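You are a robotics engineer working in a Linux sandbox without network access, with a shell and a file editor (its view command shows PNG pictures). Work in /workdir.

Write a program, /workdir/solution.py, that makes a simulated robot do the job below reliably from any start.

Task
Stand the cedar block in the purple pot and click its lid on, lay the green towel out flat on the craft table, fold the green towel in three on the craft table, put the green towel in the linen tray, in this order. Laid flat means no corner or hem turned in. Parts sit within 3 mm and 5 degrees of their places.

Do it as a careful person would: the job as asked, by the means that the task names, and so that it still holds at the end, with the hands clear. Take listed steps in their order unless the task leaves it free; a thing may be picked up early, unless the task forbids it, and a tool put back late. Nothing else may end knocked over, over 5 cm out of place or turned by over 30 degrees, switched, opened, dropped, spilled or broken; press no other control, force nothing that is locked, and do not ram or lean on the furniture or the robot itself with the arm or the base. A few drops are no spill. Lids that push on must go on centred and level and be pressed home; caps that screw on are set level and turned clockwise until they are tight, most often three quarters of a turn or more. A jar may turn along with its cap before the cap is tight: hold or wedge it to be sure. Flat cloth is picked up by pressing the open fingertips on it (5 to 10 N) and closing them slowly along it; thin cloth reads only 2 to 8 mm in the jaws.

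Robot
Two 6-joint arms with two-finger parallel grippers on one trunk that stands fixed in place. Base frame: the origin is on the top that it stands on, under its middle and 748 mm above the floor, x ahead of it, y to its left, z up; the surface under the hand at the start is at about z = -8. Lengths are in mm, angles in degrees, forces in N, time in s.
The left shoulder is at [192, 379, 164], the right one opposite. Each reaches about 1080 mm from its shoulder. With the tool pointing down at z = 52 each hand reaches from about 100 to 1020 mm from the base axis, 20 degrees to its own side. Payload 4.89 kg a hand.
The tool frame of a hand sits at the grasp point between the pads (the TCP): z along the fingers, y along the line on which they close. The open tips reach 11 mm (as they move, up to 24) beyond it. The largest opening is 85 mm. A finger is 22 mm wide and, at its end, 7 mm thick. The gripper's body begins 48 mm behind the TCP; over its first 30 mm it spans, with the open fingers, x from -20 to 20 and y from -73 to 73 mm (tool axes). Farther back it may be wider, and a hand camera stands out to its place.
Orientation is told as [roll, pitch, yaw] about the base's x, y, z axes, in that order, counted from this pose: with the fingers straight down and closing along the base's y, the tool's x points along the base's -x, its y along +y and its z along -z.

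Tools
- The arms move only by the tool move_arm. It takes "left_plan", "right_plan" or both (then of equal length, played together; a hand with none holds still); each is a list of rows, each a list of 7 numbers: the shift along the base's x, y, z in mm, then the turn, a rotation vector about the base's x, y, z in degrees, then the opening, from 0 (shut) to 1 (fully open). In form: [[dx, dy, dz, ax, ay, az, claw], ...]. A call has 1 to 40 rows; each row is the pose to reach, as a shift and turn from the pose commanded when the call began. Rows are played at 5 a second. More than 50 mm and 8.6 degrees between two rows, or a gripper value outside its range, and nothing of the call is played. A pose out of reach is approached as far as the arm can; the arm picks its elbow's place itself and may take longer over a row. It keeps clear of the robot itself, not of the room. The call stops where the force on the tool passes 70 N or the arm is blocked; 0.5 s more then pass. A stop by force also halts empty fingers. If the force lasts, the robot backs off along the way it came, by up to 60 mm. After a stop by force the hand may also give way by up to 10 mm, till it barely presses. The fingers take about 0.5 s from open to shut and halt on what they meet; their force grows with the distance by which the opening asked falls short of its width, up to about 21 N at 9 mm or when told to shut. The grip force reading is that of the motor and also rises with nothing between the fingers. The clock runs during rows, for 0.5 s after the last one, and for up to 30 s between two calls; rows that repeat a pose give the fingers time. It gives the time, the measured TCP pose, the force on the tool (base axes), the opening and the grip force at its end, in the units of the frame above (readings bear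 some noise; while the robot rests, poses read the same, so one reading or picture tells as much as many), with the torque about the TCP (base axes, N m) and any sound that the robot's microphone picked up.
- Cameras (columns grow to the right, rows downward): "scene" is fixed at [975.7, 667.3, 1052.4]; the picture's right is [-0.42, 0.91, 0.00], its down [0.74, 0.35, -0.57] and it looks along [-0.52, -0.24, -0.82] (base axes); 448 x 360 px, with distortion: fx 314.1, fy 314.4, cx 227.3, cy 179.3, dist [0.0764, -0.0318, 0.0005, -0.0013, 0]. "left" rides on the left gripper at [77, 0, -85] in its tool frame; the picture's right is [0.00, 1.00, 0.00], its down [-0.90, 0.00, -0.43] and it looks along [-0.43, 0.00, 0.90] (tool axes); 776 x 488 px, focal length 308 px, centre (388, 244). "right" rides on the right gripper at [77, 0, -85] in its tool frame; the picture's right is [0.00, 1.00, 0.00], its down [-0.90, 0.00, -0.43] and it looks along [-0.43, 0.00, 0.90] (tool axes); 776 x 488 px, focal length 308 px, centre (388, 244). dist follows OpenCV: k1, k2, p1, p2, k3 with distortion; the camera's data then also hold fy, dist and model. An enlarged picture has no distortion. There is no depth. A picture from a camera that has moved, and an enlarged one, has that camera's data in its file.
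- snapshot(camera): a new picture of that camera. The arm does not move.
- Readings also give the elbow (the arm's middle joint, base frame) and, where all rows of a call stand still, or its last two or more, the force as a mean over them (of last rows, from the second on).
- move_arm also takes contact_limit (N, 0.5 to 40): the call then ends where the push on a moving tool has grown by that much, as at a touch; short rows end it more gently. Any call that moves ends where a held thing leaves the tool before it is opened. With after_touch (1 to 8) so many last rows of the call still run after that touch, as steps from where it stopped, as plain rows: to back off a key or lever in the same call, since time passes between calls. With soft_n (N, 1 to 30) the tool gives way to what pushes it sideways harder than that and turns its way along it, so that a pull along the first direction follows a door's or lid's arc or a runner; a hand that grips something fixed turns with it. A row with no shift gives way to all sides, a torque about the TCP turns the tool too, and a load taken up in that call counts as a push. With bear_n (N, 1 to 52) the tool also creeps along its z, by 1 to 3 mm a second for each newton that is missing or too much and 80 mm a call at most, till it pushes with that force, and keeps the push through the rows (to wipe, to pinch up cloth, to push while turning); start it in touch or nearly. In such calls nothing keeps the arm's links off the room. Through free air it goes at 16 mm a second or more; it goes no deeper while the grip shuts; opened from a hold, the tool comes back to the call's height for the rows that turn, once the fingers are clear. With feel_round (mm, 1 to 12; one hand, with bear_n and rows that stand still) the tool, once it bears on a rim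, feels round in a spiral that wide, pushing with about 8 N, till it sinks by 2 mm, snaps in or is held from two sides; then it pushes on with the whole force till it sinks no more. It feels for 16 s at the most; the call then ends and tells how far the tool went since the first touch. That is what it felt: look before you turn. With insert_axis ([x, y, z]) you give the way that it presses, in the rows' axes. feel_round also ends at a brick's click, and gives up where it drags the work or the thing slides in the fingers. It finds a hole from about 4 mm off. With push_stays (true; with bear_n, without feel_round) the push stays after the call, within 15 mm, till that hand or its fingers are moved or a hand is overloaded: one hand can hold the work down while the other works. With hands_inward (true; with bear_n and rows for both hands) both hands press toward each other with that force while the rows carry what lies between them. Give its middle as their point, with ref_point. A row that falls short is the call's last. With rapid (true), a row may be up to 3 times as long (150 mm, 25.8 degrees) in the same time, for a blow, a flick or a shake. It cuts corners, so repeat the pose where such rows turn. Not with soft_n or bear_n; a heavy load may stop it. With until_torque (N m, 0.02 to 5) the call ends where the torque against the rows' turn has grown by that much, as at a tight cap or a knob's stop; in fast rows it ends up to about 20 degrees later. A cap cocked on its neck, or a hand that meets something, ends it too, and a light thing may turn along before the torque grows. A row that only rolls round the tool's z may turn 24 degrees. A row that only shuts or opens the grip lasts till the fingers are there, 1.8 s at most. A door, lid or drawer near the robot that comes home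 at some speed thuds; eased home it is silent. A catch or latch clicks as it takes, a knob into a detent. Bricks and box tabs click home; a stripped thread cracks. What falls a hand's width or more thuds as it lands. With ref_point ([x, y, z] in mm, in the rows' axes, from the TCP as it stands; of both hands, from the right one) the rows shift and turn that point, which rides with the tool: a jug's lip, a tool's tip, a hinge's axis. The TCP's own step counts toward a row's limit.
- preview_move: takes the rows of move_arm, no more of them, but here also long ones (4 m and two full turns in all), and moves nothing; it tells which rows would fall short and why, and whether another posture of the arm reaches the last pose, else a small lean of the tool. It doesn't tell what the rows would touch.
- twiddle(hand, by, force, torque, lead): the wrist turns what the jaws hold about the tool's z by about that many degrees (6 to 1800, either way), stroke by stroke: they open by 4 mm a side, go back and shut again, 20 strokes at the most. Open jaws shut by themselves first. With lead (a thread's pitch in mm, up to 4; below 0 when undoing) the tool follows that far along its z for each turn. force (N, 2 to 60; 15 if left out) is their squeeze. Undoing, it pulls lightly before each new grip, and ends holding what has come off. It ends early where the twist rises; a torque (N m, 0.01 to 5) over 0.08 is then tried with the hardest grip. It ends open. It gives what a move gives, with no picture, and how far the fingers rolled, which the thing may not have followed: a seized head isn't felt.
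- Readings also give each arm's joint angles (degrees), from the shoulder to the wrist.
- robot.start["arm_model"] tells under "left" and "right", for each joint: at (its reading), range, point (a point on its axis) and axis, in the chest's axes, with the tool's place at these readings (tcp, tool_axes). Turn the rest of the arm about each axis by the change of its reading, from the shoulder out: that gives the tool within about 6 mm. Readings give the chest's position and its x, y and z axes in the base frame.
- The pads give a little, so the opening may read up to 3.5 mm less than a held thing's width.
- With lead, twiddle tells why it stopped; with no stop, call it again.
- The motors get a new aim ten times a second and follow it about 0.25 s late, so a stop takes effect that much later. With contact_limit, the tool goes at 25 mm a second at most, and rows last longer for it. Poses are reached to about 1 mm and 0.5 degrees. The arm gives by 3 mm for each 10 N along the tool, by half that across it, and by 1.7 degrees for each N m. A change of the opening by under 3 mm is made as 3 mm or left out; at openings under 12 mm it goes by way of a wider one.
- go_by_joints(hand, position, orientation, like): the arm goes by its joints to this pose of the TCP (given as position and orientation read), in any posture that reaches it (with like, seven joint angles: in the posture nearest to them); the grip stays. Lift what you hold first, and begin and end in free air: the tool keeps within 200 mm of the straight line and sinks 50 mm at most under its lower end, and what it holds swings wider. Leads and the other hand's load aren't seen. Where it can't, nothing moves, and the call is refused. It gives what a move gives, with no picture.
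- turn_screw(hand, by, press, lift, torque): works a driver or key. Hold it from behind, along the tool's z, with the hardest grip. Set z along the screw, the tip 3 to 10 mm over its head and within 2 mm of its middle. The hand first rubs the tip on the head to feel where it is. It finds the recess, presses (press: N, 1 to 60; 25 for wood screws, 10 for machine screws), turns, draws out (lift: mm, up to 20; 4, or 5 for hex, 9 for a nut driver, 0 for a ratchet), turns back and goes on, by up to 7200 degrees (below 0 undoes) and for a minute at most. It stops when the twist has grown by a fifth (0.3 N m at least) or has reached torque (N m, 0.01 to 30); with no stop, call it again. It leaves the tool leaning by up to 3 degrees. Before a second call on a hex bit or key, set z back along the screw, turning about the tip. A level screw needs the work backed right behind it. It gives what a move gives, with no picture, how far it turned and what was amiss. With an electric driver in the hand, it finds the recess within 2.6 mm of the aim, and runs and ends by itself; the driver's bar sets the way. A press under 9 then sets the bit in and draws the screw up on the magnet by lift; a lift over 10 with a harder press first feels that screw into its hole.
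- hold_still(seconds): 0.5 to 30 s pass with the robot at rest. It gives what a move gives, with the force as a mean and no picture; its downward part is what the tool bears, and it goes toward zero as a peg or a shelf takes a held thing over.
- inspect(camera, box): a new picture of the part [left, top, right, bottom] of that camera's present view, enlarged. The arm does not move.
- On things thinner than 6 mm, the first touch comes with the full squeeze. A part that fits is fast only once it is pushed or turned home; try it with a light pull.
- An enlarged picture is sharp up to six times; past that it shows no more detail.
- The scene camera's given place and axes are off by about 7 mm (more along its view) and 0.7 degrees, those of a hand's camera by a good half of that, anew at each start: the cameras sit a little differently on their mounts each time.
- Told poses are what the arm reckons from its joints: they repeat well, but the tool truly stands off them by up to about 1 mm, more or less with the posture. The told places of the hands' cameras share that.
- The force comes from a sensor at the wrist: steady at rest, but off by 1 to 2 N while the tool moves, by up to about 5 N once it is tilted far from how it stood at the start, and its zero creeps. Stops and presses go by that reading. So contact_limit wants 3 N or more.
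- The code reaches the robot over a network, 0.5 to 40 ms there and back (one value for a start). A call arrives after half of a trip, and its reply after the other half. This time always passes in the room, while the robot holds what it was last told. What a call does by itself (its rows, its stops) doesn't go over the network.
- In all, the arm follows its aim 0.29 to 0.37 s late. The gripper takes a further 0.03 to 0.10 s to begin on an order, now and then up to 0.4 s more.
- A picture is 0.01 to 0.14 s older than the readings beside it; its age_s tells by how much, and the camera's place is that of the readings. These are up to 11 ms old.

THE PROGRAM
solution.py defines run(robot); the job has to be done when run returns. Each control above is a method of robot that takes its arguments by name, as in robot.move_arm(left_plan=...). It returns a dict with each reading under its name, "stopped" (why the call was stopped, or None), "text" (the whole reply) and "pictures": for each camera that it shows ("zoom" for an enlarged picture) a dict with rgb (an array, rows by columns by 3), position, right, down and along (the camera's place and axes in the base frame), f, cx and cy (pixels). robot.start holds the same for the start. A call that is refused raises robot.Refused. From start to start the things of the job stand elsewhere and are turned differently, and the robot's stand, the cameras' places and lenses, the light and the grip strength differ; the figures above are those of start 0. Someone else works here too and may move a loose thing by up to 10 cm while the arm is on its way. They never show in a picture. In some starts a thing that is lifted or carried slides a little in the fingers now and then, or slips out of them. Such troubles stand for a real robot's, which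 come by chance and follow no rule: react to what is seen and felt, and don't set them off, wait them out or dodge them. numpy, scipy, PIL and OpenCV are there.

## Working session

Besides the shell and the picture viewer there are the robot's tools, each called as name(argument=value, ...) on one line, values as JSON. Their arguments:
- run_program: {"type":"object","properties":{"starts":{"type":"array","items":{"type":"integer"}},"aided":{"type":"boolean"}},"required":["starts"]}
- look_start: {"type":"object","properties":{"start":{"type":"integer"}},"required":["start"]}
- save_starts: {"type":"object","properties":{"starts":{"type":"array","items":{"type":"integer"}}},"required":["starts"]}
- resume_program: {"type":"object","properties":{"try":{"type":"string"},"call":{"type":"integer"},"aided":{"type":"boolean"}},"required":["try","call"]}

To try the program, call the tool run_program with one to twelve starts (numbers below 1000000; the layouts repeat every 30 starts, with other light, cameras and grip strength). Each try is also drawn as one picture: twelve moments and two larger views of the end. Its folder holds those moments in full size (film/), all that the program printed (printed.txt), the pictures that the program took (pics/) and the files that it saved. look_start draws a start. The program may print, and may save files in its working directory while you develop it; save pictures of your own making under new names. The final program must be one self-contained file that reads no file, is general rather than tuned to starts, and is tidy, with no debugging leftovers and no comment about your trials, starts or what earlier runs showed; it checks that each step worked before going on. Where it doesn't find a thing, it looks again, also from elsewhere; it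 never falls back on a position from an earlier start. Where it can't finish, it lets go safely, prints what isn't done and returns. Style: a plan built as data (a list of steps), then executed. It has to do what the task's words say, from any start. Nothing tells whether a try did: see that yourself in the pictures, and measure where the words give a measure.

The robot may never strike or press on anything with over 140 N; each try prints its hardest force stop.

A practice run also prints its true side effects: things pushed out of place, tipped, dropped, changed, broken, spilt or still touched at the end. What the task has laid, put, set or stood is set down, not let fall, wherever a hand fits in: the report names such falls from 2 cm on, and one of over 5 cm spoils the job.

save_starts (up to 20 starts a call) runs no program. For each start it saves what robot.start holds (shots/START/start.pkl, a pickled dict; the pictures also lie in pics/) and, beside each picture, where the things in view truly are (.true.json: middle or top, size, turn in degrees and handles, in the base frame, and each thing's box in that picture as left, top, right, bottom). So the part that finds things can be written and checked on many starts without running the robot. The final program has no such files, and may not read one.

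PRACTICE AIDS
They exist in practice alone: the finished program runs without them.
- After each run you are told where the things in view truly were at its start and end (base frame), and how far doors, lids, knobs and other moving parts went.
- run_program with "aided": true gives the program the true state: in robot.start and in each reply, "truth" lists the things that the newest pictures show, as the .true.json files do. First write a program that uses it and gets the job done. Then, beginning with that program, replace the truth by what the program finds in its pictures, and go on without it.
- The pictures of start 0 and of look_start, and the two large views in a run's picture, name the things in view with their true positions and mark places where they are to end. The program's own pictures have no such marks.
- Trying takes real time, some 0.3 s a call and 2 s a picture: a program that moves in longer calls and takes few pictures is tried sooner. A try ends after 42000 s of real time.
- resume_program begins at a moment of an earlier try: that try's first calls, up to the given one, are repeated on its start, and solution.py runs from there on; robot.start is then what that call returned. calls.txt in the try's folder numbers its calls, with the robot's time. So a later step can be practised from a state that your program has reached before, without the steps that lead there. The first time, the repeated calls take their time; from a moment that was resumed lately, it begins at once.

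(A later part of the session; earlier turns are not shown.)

run_program(starts=[410,411,412,413,414,415,416,417,418,419], aided=false)

```text
start 410: the program ran to its end; ended at 345 s after 187 calls; force stops 0; side effects: none; picture: runs/058_start410/film.png
truly, at the start (base frame, mm): moth guard pot middle [254.0, 195.0, 9.0], turned -90.0 degrees; cedar block middle [269.0, 290.0, 11.0], turned 146.0 degrees; vented lid middle [254.0, 110.0, 8.0], turned -90.0 degrees; green towel middle [375.0, -107.0, 12.0], its own corners [[316.0, -161.0, -7.0], [386.0, -218.0, -7.0], [496.0, -195.0, 7.0], [447.0, 85.0, 5.0]], 33% lying open; linen top [385.0, -463.0, -4.0], turned -98.0 degrees; small yellow t-shirt middle [633.0, 301.0, 22.0], its own corners (two of the hem, then the upper outer ends) [[554.0, 301.0, -8.0], [626.0, 305.0, -8.0], [676.0, 199.0, -9.0], [583.0, 381.0, -9.0]], the middle of its top edge [715.0, 273.0, -5.0], 21% lying open; linen tray middle [385.0, -463.0, 8.0], turned -98.0 degrees; little grey board middle [254.0, 195.0, -4.0], turned -90.0 degrees; bead organiser red lid middle [837.0, 307.0, 36.0], turned to -0.0 degrees (shut 0.0, open 110.0)
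truly, at the end (base frame, mm): moth guard pot middle [255.0, 197.0, 9.0], turned -90.0 degrees; vented lid middle [255.0, 197.0, 27.0], turned -90.0 degrees; green towel middle [373.0, -447.0, 6.0], its own corners [[490.0, -564.0, 17.0], [211.0, -485.0, 15.0], [249.0, -340.0, 7.0], [529.0, -423.0, 7.0]], 34% lying open; craft table top [319.0, -120.0, -10.0], turned -93.0 degrees; linen top [385.0, -463.0, -4.0], turned -98.0 degrees; linen tray middle [385.0, -463.0, 8.0], turned -98.0 degrees; small yellow t-shirt middle [633.0, 301.0, 22.0], its own corners (two of the hem, then the upper outer ends) [[554.0, 301.0, -8.0], [626.0, 305.0, -8.0], [676.0, 199.0, -9.0], [583.0, 381.0, -9.0]], the middle of its top edge [715.0, 273.0, -5.0], 21% lying open
truly, parts that move: bead organiser red lid turns from 0 (shut) to 110 (open) degrees: -0 at the start, -0 to -0 on the way, -0 at the end; bead organiser orange lid turns from 0 (shut) to 110 (open) degrees: -0 at the start, -0 to -0 on the way, -0 at the end; bead organiser yellow lid turns from 0 (shut) to 110 (open) degrees: -0 at the start, -0 to -0 on the way, -0 at the end; bead organiser green lid turns from 0 (shut) to 110 (open) degrees: -0 at the start, -0 to -0 on the way, -0 at the end
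All steps are done.

start 411: the program ran to its end; ended at 533 s after 280 calls; force stops 0; side effects: none; picture: runs/058_start411/film.png
truly, at the start (base frame, mm): moth guard pot middle [279.0, 214.0, 15.0], turned -86.0 degrees; cedar block middle [249.0, 296.0, 17.0], turned 117.0 degrees; vented lid middle [286.0, 129.0, 14.0], turned -86.0 degrees; green towel middle [329.0, -60.0, 20.0], its own corners [[263.0, -104.0, -1.0], [320.0, -171.0, -1.0], [355.0, -167.0, -1.0], [427.0, 101.0, 33.0]], 25% lying open; small yellow t-shirt middle [609.0, 321.0, 28.0], its own corners (two of the hem, then the upper outer ends) [[529.0, 320.0, -3.0], [602.0, 325.0, -3.0], [654.0, 221.0, -3.0], [557.0, 400.0, -3.0]], the middle of its top edge [692.0, 296.0, 1.0], 21% lying open; little grey board middle [279.0, 214.0, 2.0], turned -86.0 degrees; linen tray middle [356.0, -471.0, 14.0], turned -87.0 degrees; bead organiser red lid middle [812.0, 333.0, 42.0], turned to -0.0 degrees (shut 0.0, open 110.0); beige project tray middle [520.0, -115.0, -131.0], turned -92.0 degrees
truly, at the end (base frame, mm): moth guard pot middle [279.0, 216.0, 15.0], turned -86.0 degrees; vented lid middle [279.0, 216.0, 33.0], turned -86.0 degrees; green towel middle [360.0, -481.0, 12.0], its own corners [[212.0, -408.0, 11.0], [508.0, -418.0, 13.0], [502.0, -564.0, 15.0], [218.0, -558.0, 31.0]], 33% lying open; craft table top [305.0, -108.0, -4.0], turned -92.0 degrees; linen top [356.0, -471.0, 2.0], turned -87.0 degrees; linen tray middle [356.0, -471.0, 14.0], turned -87.0 degrees; small yellow t-shirt middle [609.0, 321.0, 28.0], its own corners (two of the hem, then the upper outer ends) [[529.0, 320.0, -3.0], [602.0, 325.0, -3.0], [654.0, 221.0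, -3.0], [557.0, 400.0, -3.0]], the middle of its top edge [692.0, 296.0, 1.0], 21% lying open; little grey board middle [279.0, 214.0, 2.0], turned -86.0 degrees
truly, parts that move: bead organiser red lid turns from 0 (shut) to 110 (open) degrees: -0 at the start, -0 to -0 on the way, -0 at the end; bead organiser orange lid turns from 0 (shut) to 110 (open) degrees: -0 at the start, -0 to -0 on the way, -0 at the end; bead organiser yellow lid turns from 0 (shut) to 110 (open) degrees: -0 at the start, -0 to -0 on the way, -0 at the end; bead organiser green lid turns from 0 (shut) to 110 (open) degrees: -0 at the start, -0 to -0 on the way, -0 at the end; bead organiser blue lid turns from 0 (shut) to 110 (open) degrees: -0 at the start, -0 to -0 on the way, -0 at the end
lay the towel out flat: the corner next to the held one was not found
All steps are done.

start 412: the program ran to its end; ended at 375 s after 247 calls; force stops 0; side effects: none; picture: runs/058_start412/film.png
truly, at the start (base frame, mm): moth guard pot middle [222.0, 287.0, 12.0], turned -95.0 degrees; cedar block middle [238.0, 355.0, 14.0], turned -31.0 degrees; vented lid middle [214.0, 202.0, 11.0], turned -95.0 degrees; green towel middle [294.0, -5.0, 18.0], its own corners [[232.0, -52.0, -4.0], [287.0, -116.0, -4.0], [323.0, -89.0, 2.0], [368.0, 161.0, 1.0]], 24% lying open; craft table top [310.0, -41.0, -7.0], turned -91.0 degrees; linen top [372.0, -393.0, -1.0], turned -91.0 degrees; small yellow t-shirt middle [608.0, 391.0, 25.0], its own corners (two of the hem, then the upper outer ends) [[529.0, 389.0, -6.0], [601.0, 395.0, -6.0], [655.0, 291.0, -6.0], [555.0, 469.0, -6.0]], the middle of its top edge [691.0, 367.0, -2.0], 21% lying open; bead organiser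 red lid middle [812.0, 405.0, 39.0], turned to -0.0 degrees (shut 0.0, open 110.0); bead organiser orange lid middle [851.0, 404.0, 39.0], turned to -0.0 degrees (shut 0.0, open 110.0); white sock roll middle [656.0, 296.0, -113.0], turned 156.0 degrees; pink sock roll middle [654.0, 211.0, -113.0], turned 109.0 degrees; bead organiser yellow lid middle [891.0, 403.0, 39.0], turned to -0.0 degrees (shut 0.0, open 110.0); linen tray middle [372.0, -393.0, 11.0], turned -91.0 degrees; sock organiser middle [525.0, -46.0, -118.0], turned -91.0 degrees
truly, at the end (base frame, mm): moth guard pot middle [222.0, 288.0, 12.0], turned -95.0 degrees; vented lid middle [222.0, 288.0, 30.0], turned -95.0 degrees; green towel middle [369.0, -390.0, 9.0], its own corners [[519.0, -466.0, 20.0], [234.0, -470.0, 22.0], [224.0, -320.0, 15.0], [514.0, -347.0, 23.0]], 34% lying open; craft table top [310.0, -41.0, -7.0], turned -91.0 degrees; linen top [372.0, -393.0, -1.0], turned -91.0 degrees; linen tray middle [372.0, -393.0, 11.0], turned -91.0 degrees; small yellow t-shirt middle [608.0, 391.0, 25.0], its own corners (two of the hem, then the upper outer ends) [[529.0, 389.0, -6.0], [601.0, 395.0, -6.0], [655.0, 291.0, -6.0], [555.0, 469.0, -6.0]], the middle of its top edge [691.0, 367.0, -2.0], 21% lying open
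truly, parts that move: bead organiser red lid turns from 0 (shut) to 110 (open) degrees: -0 at the start, -0 to -0 on the way, -0 at the end; bead organiser orange lid turns from 0 (shut) to 110 (open) degrees: -0 at the start, -0 to -0 on the way, -0 at the end; bead organiser yellow lid turns from 0 (shut) to 110 (open) degrees: -0 at the start, -0 to -0 on the way, -0 at the end
All steps are done.

start 413: the program ran to its end; ended at 332 s after 312 calls; force stops 0; side effects: none; picture: runs/058_start413/film.png
truly, at the start (base frame, mm): moth guard pot middle [204.0, 274.0, 15.0], turned -102.0 degrees; cedar block middle [220.0, 352.0, 17.0], turned -102.0 degrees; vented lid middle [187.0, 190.0, 14.0], turned -102.0 degrees; green towel middle [287.0, 0.0, 18.0], its own corners [[219.0, -32.0, -1.0], [255.0, -106.0, -1.0], [348.0, -131.0, 6.0], [429.0, 142.0, 10.0]], 33% lying open; linen top [456.0, -351.0, 2.0], turned -89.0 degrees; small yellow t-shirt middle [564.0, 414.0, 28.0], its own corners (two of the hem, then the upper outer ends) [[485.0, 406.0, -3.0], [557.0, 418.0, -3.0], [617.0, 318.0, -3.0], [506.0, 489.0, -3.0]], the middle of its top edge [648.0, 395.0, 1.0], 21% lying open; linen tray middle [456.0, -351.0, 14.0], turned -89.0 degrees; bead organiser red lid middle [766.0, 442.0, 42.0], turned to -0.0 degrees (shut 0.0, open 110.0); bead organiser orange lid middle [805.0, 444.0, 42.0], turned to -0.0 degrees (shut 0.0, open 110.0); bead organiser yellow lid middle [845.0, 446.0, 42.0], turned to -0.0 degrees (shut 0.0, open 110.0); bead organiser middle [865.0, 449.0, 28.0], turned 3.0 degrees; bead organiser green lid middle [885.0, 448.0, 42.0], turned to -0.0 degrees (shut 0.0, open 110.0)
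truly, at the end (base frame, mm): moth guard pot middle [201.0, 276.0, 15.0], turned -102.0 degrees; vented lid middle [201.0, 276.0, 33.0], turned -101.0 degrees; green towel middle [457.0, -360.0, 14.0], its own corners [[600.0, -433.0, 24.0], [317.0, -443.0, 14.0], [309.0, -296.0, 13.0], [601.0, -300.0, 27.0]], 33% lying open; craft table top [296.0, -38.0, -4.0], turned -87.0 degrees; linen top [456.0, -351.0, 2.0], turned -89.0 degrees; small yellow t-shirt middle [564.0, 414.0, 28.0], its own corners (two of the hem, then the upper outer ends) [[485.0, 406.0, -3.0], [557.0, 418.0, -3.0], [617.0, 318.0, -3.0], [506.0, 489.0, -3.0]], the middle of its top edge [648.0, 395.0, 1.0], 21% lying open; linen tray middle [456.0, -351.0, 14.0], turned -89.0 degrees
truly, parts that move: bead organiser red lid turns from 0 (shut) to 110 (open) degrees: -0 at the start, -0 to -0 on the way, -0 at the end; bead organiser orange lid turns from 0 (shut) to 110 (open) degrees: -0 at the start, -0 to -0 on the way, -0 at the end; bead organiser yellow lid turns from 0 (shut) to 110 (open) degrees: -0 at the start, -0 to -0 on the way, -0 at the end; bead organiser green lid turns from 0 (shut) to 110 (open) degrees: -0 at the start, -0 to -0 on the way, -0 at the end
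All steps are done.

start 414: the program ran to its end; ended at 366 s after 200 calls; force stops 0; side effects: none; picture: runs/058_start414/film.png
truly, at the start (base frame, mm): moth guard pot middle [276.0, 284.0, 14.0], turned -105.0 degrees; cedar block middle [284.0, 373.0, 16.0], turned 148.0 degrees; vented lid middle [254.0, 201.0, 13.0], turned -105.0 degrees; green towel middle [331.0, -3.0, 19.0], its own corners [[267.0, -49.0, -2.0], [323.0, -116.0, -2.0], [346.0, -97.0, 18.0], [413.0, 150.0, 1.0]], 23% lying open; craft table top [346.0, -34.0, -5.0], turned -93.0 degrees; linen top [411.0, -378.0, 1.0], turned -88.0 degrees; small yellow t-shirt middle [659.0, 388.0, 27.0], its own corners (two of the hem, then the upper outer ends) [[580.0, 388.0, -3.0], [652.0, 392.0, -3.0], [702.0, 287.0, -4.0], [609.0, 468.0, -4.0]], the middle of its top edge [741.0, 361.0, 0.0], 21% lying open; bead organiser red lid middle [863.0, 395.0, 41.0], turned to -0.0 degrees (shut 0.0, open 110.0); bead organiser orange lid middle [902.0, 393.0, 41.0], turned to -0.0 degrees (shut 0.0, open 110.0); bead organiser yellow lid middle [942.0, 391.0, 41.0], turned to -0.0 degrees (shut 0.0, open 110.0); bead organiser middle [962.0, 391.0, 27.0], turned -3.0 degrees; bead organiser green lid middle [982.0, 388.0, 41.0], turned to -0.0 degrees (shut 0.0, open 110.0); linen tray middle [411.0, -378.0, 13.0], turned -88.0 degrees; bead organiser blue lid middle [1021.0, 386.0, 41.0], turned to -0.0 degrees (shut 0.0, open 110.0); bead organiser purple lid middle [1061.0, 384.0, 41.0], turned to -0.0 degrees (shut 0.0, open 110.0); knitted square middle [963.0, 554.0, 18.0], its own corners [[871.0, 465.0, 19.0], [1048.0, 462.0, 18.0], [1052.0, 639.0, 18.0], [875.0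, 642.0, 18.0]], 100% lying open
truly, at the end (base frame, mm): moth guard pot middle [276.0, 283.0, 14.0], turned -105.0 degrees; vented lid middle [276.0, 283.0, 32.0], turned -104.0 degrees; green towel middle [414.0, -379.0, 14.0], its own corners [[557.0, -454.0, 25.0], [275.0, -461.0, 23.0], [266.0, -321.0, 24.0], [560.0, -323.0, 27.0]], 32% lying open; craft table top [346.0, -34.0, -5.0], turned -93.0 degrees; linen top [411.0, -378.0, 1.0], turned -88.0 degrees; linen tray middle [411.0, -378.0, 13.0], turned -88.0 degrees; small yellow t-shirt middle [659.0, 388.0, 27.0], its own corners (two of the hem, then the upper outer ends) [[580.0, 388.0, -3.0], [652.0, 392.0, -3.0], [702.0, 287.0, -4.0], [609.0, 468.0, -4.0]], the middle of its top edge [741.0, 361.0, 0.0], 21% lying open; little grey board middle [276.0, 284.0, 1.0], turned -105.0 degrees
truly, parts that move: bead organiser red lid turns from 0 (shut) to 110 (open) degrees: -0 at the start, -0 to -0 on the way, -0 at the end; bead organiser orange lid turns from 0 (shut) to 110 (open) degrees: -0 at the start, -0 to -0 on the way, -0 at the end; bead organiser yellow lid turns from 0 (shut) to 110 (open) degrees: -0 at the start, -0 to -0 on the way, -0 at the end; bead organiser green lid turns from 0 (shut) to 110 (open) degrees: -0 at the start, -0 to -0 on the way, -0 at the end; bead organiser blue lid turns from 0 (shut) to 110 (open) degrees: -0 at the start, -0 to -0 on the way, -0 at the end; bead organiser purple lid turns from 0 (shut) to 110 (open) degrees: -0 at the start, -0 to -0 on the way, -0 at the end
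All steps are done.

start 415: the program ran to its end; ended at 318 s after 187 calls; force stops 0; side effects: none; picture: runs/058_start415/film.png
truly, at the start (base frame, mm): moth guard pot middle [284.0, 336.0, 12.0], turned 169.0 degrees; cedar block middle [288.0, 397.0, 14.0], turned -96.0 degrees; vented lid middle [272.0, 233.0, 10.0], turned -96.0 degrees; green towel middle [412.0, 31.0, 15.0], its own corners [[336.0, 14.0, -5.0], [358.0, -66.0, -5.0], [463.0, -110.0, 22.0], [581.0, 145.0, 10.0]], 32% lying open; linen top [328.0, -359.0, -1.0], turned -96.0 degrees; small yellow t-shirt middle [669.0, 385.0, 24.0], its own corners (two of the hem, then the upper outer ends) [[590.0, 390.0, -6.0], [663.0, 390.0, -6.0], [707.0, 282.0, -6.0], [623.0, 468.0, -6.0]], the middle of its top edge [750.0, 354.0, -2.0], 21% lying open; little grey board middle [280.0, 318.0, -2.0], turned -96.0 degrees; long divider middle [517.0, -333.0, -122.0], turned -6.0 degrees; long divider middle [512.0, -374.0, -122.0], turned -6.0 degrees; pink sock roll middle [699.0, 202.0, -113.0], turned 104.0 degrees; linen tray middle [328.0, -359.0, 10.0], turned -96.0 degrees; white sock roll middle [709.0, 286.0, -113.0], turned 151.0 degrees; blue sock roll middle [690.0, 117.0, -113.0], turned 57.0 degrees; bead organiser red lid middle [873.0, 382.0, 38.0], turned to -0.0 degrees (shut 0.0, open 110.0)
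truly, at the end (base frame, mm): moth guard pot middle [284.0, 337.0, 12.0], turned 169.0 degrees; vented lid middle [284.0, 337.0, 29.0], turned -96.0 degrees; green towel middle [347.0, -363.0, 10.0], its own corners [[481.0, -456.0, 26.0], [200.0, -427.0, 28.0], [208.0, -278.0, 8.0], [502.0, -321.0, 19.0]], 34% lying open; craft table top [335.0, -20.0, -7.0], turned -96.0 degrees; linen top [328.0, -359.0, -1.0], turned -96.0 degrees; linen tray middle [328.0, -359.0, 10.0], turned -96.0 degrees; small yellow t-shirt middle [669.0, 385.0, 24.0], its own corners (two of the hem, then the upper outer ends) [[590.0, 390.0, -6.0], [663.0, 390.0, -6.0], [707.0, 282.0, -6.0], [623.0, 468.0, -6.0]], the middle of its top edge [750.0, 354.0, -2.0], 21% lying open; little grey board middle [280.0, 318.0, -2.0], turned -96.0 degrees
truly, parts that move: bead organiser red lid turns from 0 (shut) to 110 (open) degrees: -0 at the start, -0 to -0 on the way, -0 at the end; bead organiser orange lid turns from 0 (shut) to 110 (open) degrees: -0 at the start, -0 to -0 on the way, -0 at the end
All steps are done.

start 416: the program ran to its end; ended at 342 s after 202 calls; force stops 0; side effects: none; picture: runs/058_start416/film.png
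truly, at the start (base frame, mm): moth guard pot middle [250.0, 220.0, 14.0], turned -81.0 degrees; cedar block middle [238.0, 299.0, 16.0], turned -81.0 degrees; vented lid middle [262.0, 136.0, 13.0], turned -81.0 degrees; green towel middle [284.0, -37.0, 17.0], its own corners [[215.0, -72.0, -2.0], [259.0, -146.0, -2.0], [293.0, -121.0, 17.0], [410.0, 126.0, 8.0]], 31% lying open; craft table top [284.0, -96.0, -5.0], turned -92.0 degrees; linen top [359.0, -449.0, 1.0], turned -80.0 degrees; small yellow t-shirt middle [584.0, 336.0, 27.0], its own corners (two of the hem, then the upper outer ends) [[505.0, 334.0, -3.0], [577.0, 340.0, -3.0], [631.0, 236.0, -4.0], [532.0, 414.0, -4.0]], the middle of its top edge [667.0, 311.0, 0.0], 21% lying open; bead organiser red lid middle [788.0, 349.0, 41.0], turned to -0.0 degrees (shut 0.0, open 110.0); linen tray middle [359.0, -449.0, 13.0], turned -80.0 degrees; bead organiser orange lid middle [827.0, 348.0, 41.0], turned to -0.0 degrees (shut 0.0, open 110.0); long divider middle [491.0, -392.0, -120.0], turned -2.0 degrees; long divider middle [490.0, -434.0, -120.0], turned -2.0 degrees; bead organiser yellow lid middle [867.0, 347.0, 41.0], turned to -0.0 degrees (shut 0.0, open 110.0); white sock roll middle [632.0, 240.0, -111.0], turned 155.0 degrees; pink sock roll middle [629.0, 155.0, -111.0], turned 108.0 degrees
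truly, at the end (base frame, mm): moth guard pot middle [250.0, 220.0, 14.0], turned -81.0 degrees; vented lid middle [250.0, 220.0, 32.0], turned -82.0 degrees; green towel middle [361.0, -455.0, 12.0], its own corners [[520.0, -503.0, 25.0], [236.0, -557.0, 24.0], [202.0, -431.0, 10.0], [489.0, -361.0, 18.0]], 34% lying open; craft table top [284.0, -96.0, -5.0], turned -92.0 degrees; linen top [359.0, -449.0, 1.0], turned -80.0 degrees; linen tray middle [359.0, -449.0, 13.0], turned -80.0 degrees; small yellow t-shirt middle [584.0, 336.0, 27.0], its own corners (two of the hem, then the upper outer ends) [[505.0, 334.0, -3.0], [577.0, 340.0, -3.0], [631.0, 236.0, -4.0], [532.0, 414.0, -4.0]], the middle of its top edge [667.0, 311.0, 0.0], 21% lying open; little grey board middle [250.0, 220.0, 1.0], turned -81.0 degrees
truly, parts that move: bead organiser red lid turns from 0 (shut) to 110 (open) degrees: -0 at the start, -0 to -0 on the way, -0 at the end; bead organiser orange lid turns from 0 (shut) to 110 (open) degrees: -0 at the start, -0 to -0 on the way, -0 at the end; bead organiser yellow lid turns from 0 (shut) to 110 (open) degrees: -0 at the start, -0 to -0 on the way, -0 at the end
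All steps are done.

start 417: the program ran to its end; ended at 349 s after 219 calls; force stops 0; side effects: none; picture: runs/058_start417/film.png
truly, at the start (base frame, mm): moth guard pot middle [221.0, 228.0, 15.0], turned -89.0 degrees; cedar block middle [220.0, 308.0, 17.0], turned -89.0 degrees; vented lid middle [222.0, 143.0, 13.0], turned -89.0 degrees; green towel middle [372.0, -54.0, 18.0], its own corners [[315.0, -104.0, -1.0], [373.0, -165.0, -1.0], [486.0, -155.0, 17.0], [463.0, 129.0, 9.0]], 34% lying open; linen top [402.0, -451.0, 2.0], turned -106.0 degrees; small yellow t-shirt middle [605.0, 336.0, 28.0], its own corners (two of the hem, then the upper outer ends) [[526.0, 332.0, -3.0], [598.0, 340.0, -3.0], [653.0, 237.0, -3.0], [551.0, 414.0, -3.0]], the middle of its top edge [689.0, 312.0, 1.0], 21% lying open; bead organiser red lid middle [808.0, 353.0, 42.0], turned to -0.0 degrees (shut 0.0, open 110.0); little grey board middle [221.0, 228.0, 1.0], turned -89.0 degrees; linen tray middle [402.0, -451.0, 13.0], turned -106.0 degrees; bead organiser orange lid middle [848.0, 352.0, 42.0], turned to -0.0 degrees (shut 0.0, open 110.0); bead organiser yellow lid middle [888.0, 352.0, 42.0], turned to -0.0 degrees (shut 0.0, open 110.0)
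truly, at the end (base frame, mm): vented lid middle [222.0, 228.0, 32.0], turned -90.0 degrees; green towel middle [395.0, -436.0, 11.0], its own corners [[498.0, -562.0, 23.0], [232.0, -462.0, 11.0], [286.0, -321.0, 17.0], [558.0, -426.0, 10.0]], 33% lying open; craft table top [312.0, -100.0, -4.0], turned -91.0 degrees; linen top [402.0, -451.0, 2.0], turned -106.0 degrees; linen tray middle [402.0, -451.0, 13.0], turned -106.0 degrees; small yellow t-shirt middle [605.0, 336.0, 28.0], its own corners (two of the hem, then the upper outer ends) [[526.0, 332.0, -3.0], [598.0, 340.0, -3.0], [653.0, 237.0, -3.0], [551.0, 414.0, -3.0]], the middle of its top edge [689.0, 312.0, 1.0], 21% lying open
truly, parts that move: bead organiser red lid turns from 0 (shut) to 110 (open) degrees: -0 at the start, -0 to -0 on the way, -0 at the end; bead organiser orange lid turns from 0 (shut) to 110 (open) degrees: -0 at the start, -0 to -0 on the way, -0 at the end; bead organiser yellow lid turns from 0 (shut) to 110 (open) degrees: -0 at the start, -0 to -0 on the way, -0 at the end; bead organiser green lid turns from 0 (shut) to 110 (open) degrees: -0 at the start, -0 to -0 on the way, -0 at the end; bead organiser blue lid turns from 0 (shut) to 110 (open) degrees: -0 at the start, -0 to -0 on the way, -0 at the end
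All steps are done.

start 418: the program ran to its end; ended at 352 s after 202 calls; force stops 0; side effects: none; picture: runs/058_start418/film.png
truly, at the start (base frame, mm): moth guard pot middle [284.0, 209.0, 18.0], turned 172.0 degrees; cedar block middle [292.0, 285.0, 20.0], turned -107.0 degrees; vented lid middle [244.0, 127.0, 17.0], turned -107.0 degrees; green towel middle [344.0, -53.0, 21.0], its own corners [[277.0, -80.0, 2.0], [311.0, -155.0, 2.0], [349.0, -119.0, 15.0], [487.0, 97.0, 13.0]], 30% lying open; craft table top [304.0, -121.0, -1.0], turned -96.0 degrees; linen top [383.0, -473.0, 5.0], turned -93.0 degrees; small yellow t-shirt middle [639.0, 284.0, 31.0], its own corners (two of the hem, then the upper outer ends) [[560.0, 288.0, 1.0], [632.0, 288.0, 1.0], [677.0, 180.0, 0.0], [593.0, 366.0, 0.0]], the middle of its top edge [719.0, 252.0, 4.0], 21% lying open; bead organiser red lid middle [842.0, 280.0, 45.0], turned to -0.0 degrees (shut 0.0, open 110.0); linen tray middle [383.0, -473.0, 17.0], turned -93.0 degrees; bead organiser orange lid middle [882.0, 276.0, 45.0], turned to -0.0 degrees (shut 0.0, open 110.0); bead organiser yellow lid middle [921.0, 271.0, 45.0], turned to -0.0 degrees (shut 0.0, open 110.0); bead organiser middle [941.0, 271.0, 31.0], turned -6.0 degrees; bead organiser green lid middle [961.0, 267.0, 45.0], turned to -0.0 degrees (shut 0.0, open 110.0)
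truly, at the end (base frame, mm): moth guard pot middle [283.0, 209.0, 18.0], turned 172.0 degrees; vented lid middle [283.0, 209.0, 36.0], turned -108.0 degrees; green towel middle [368.0, -474.0, 16.0], its own corners [[504.0, -567.0, 26.0], [220.0, -538.0, 27.0], [227.0, -389.0, 15.0], [518.0, -425.0, 16.0]], 33% lying open; craft table top [304.0, -121.0, -1.0], turned -96.0 degrees; linen top [383.0, -473.0, 5.0], turned -93.0 degrees; linen tray middle [383.0, -473.0, 17.0], turned -93.0 degrees; small yellow t-shirt middle [639.0, 284.0, 31.0], its own corners (two of the hem, then the upper outer ends) [[560.0, 288.0, 1.0], [632.0, 288.0, 1.0], [677.0, 180.0, 0.0], [593.0, 366.0, 0.0]], the middle of its top edge [719.0, 252.0, 4.0], 21% lying open; little grey board middle [269.0, 209.0, 5.0], turned -107.0 degrees
truly, parts that move: bead organiser red lid turns from 0 (shut) to 110 (open) degrees: -0 at the start, -0 to -0 on the way, -0 at the end; bead organiser orange lid turns from 0 (shut) to 110 (open) degrees: -0 at the start, -0 to -0 on the way, -0 at the end; bead organiser yellow lid turns from 0 (shut) to 110 (open) degrees: -0 at the start, -0 to -0 on the way, -0 at the end; bead organiser green lid turns from 0 (shut) to 110 (open) degrees: -0 at the start, -0 to -0 on the way, -0 at the end
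All steps are done.

start 419: the program ran to its end; ended at 424 s after 240 calls; force stops 0; side effects: none; picture: runs/058_start419/film.png
truly, at the start (base frame, mm): moth guard pot middle [298.0, 346.0, 11.0], turned -95.0 degrees; cedar block middle [289.0, 409.0, 13.0], turned 58.0 degrees; vented lid middle [290.0, 261.0, 9.0], turned -95.0 degrees; green towel middle [412.0, 104.0, 14.0], its own corners [[340.0, 51.0, -5.0], [403.0, -9.0, -5.0], [454.0, 28.0, -1.0], [496.0, 287.0, 3.0]], 30% lying open; craft table top [340.0, 8.0, -8.0], turned -94.0 degrees; linen top [412.0, -317.0, -2.0], turned -92.0 degrees; small yellow t-shirt middle [655.0, 429.0, 23.0], its own corners (two of the hem, then the upper outer ends) [[576.0, 430.0, -7.0], [648.0, 433.0, -7.0], [698.0, 328.0, -7.0], [605.0, 509.0, -7.0]], the middle of its top edge [737.0, 401.0, -3.0], 21% lying open; little grey board middle [298.0, 346.0, -3.0], turned -95.0 degrees; linen tray middle [412.0, -317.0, 9.0], turned -92.0 degrees
truly, at the end (base frame, mm): moth guard pot middle [299.0, 347.0, 11.0], turned -95.0 degrees; vented lid middle [299.0, 347.0, 28.0], turned -95.0 degrees; green towel middle [418.0, -317.0, 7.0], its own corners [[546.0, -415.0, 19.0], [270.0, -382.0, 27.0], [280.0, -230.0, 6.0], [573.0, -269.0, 6.0]], 33% lying open; craft table top [340.0, 8.0, -8.0], turned -94.0 degrees; linen top [412.0, -317.0, -2.0], turned -92.0 degrees; linen tray middle [412.0, -317.0, 9.0], turned -92.0 degrees; small yellow t-shirt middle [655.0, 429.0, 23.0], its own corners (two of the hem, then the upper outer ends) [[576.0, 430.0, -7.0], [648.0, 433.0, -7.0], [698.0, 328.0, -7.0], [605.0, 509.0, -7.0]], the middle of its top edge [737.0, 401.0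, -3.0], 21% lying open; little grey board middle [298.0, 346.0, -3.0], turned -95.0 degrees
truly, parts that move: bead organiser red lid turns from 0 (shut) to 110 (open) degrees: -0 at the start, -0 to -0 on the way, -0 at the end; bead organiser orange lid turns from 0 (shut) to 110 (open) degrees: -0 at the start, -0 to -0 on the way, -0 at the end; bead organiser yellow lid turns from 0 (shut) to 110 (open) degrees: -0 at the start, -0 to -0 on the way, -0 at the end; bead organiser green lid turns from 0 (shut) to 110 (open) degrees: -0 at the start, -0 to -0 on the way, -0 at the end; bead organiser blue lid turns from 0 (shut) to 110 (open) degrees: -0 at the start, -0 to -0 on the way, -0 at the end; bead organiser purple lid turns from 0 (shut) to 110 (open) degrees: -0 at the start, -0 to -0 on the way, -0 at the end
All steps are done.
```

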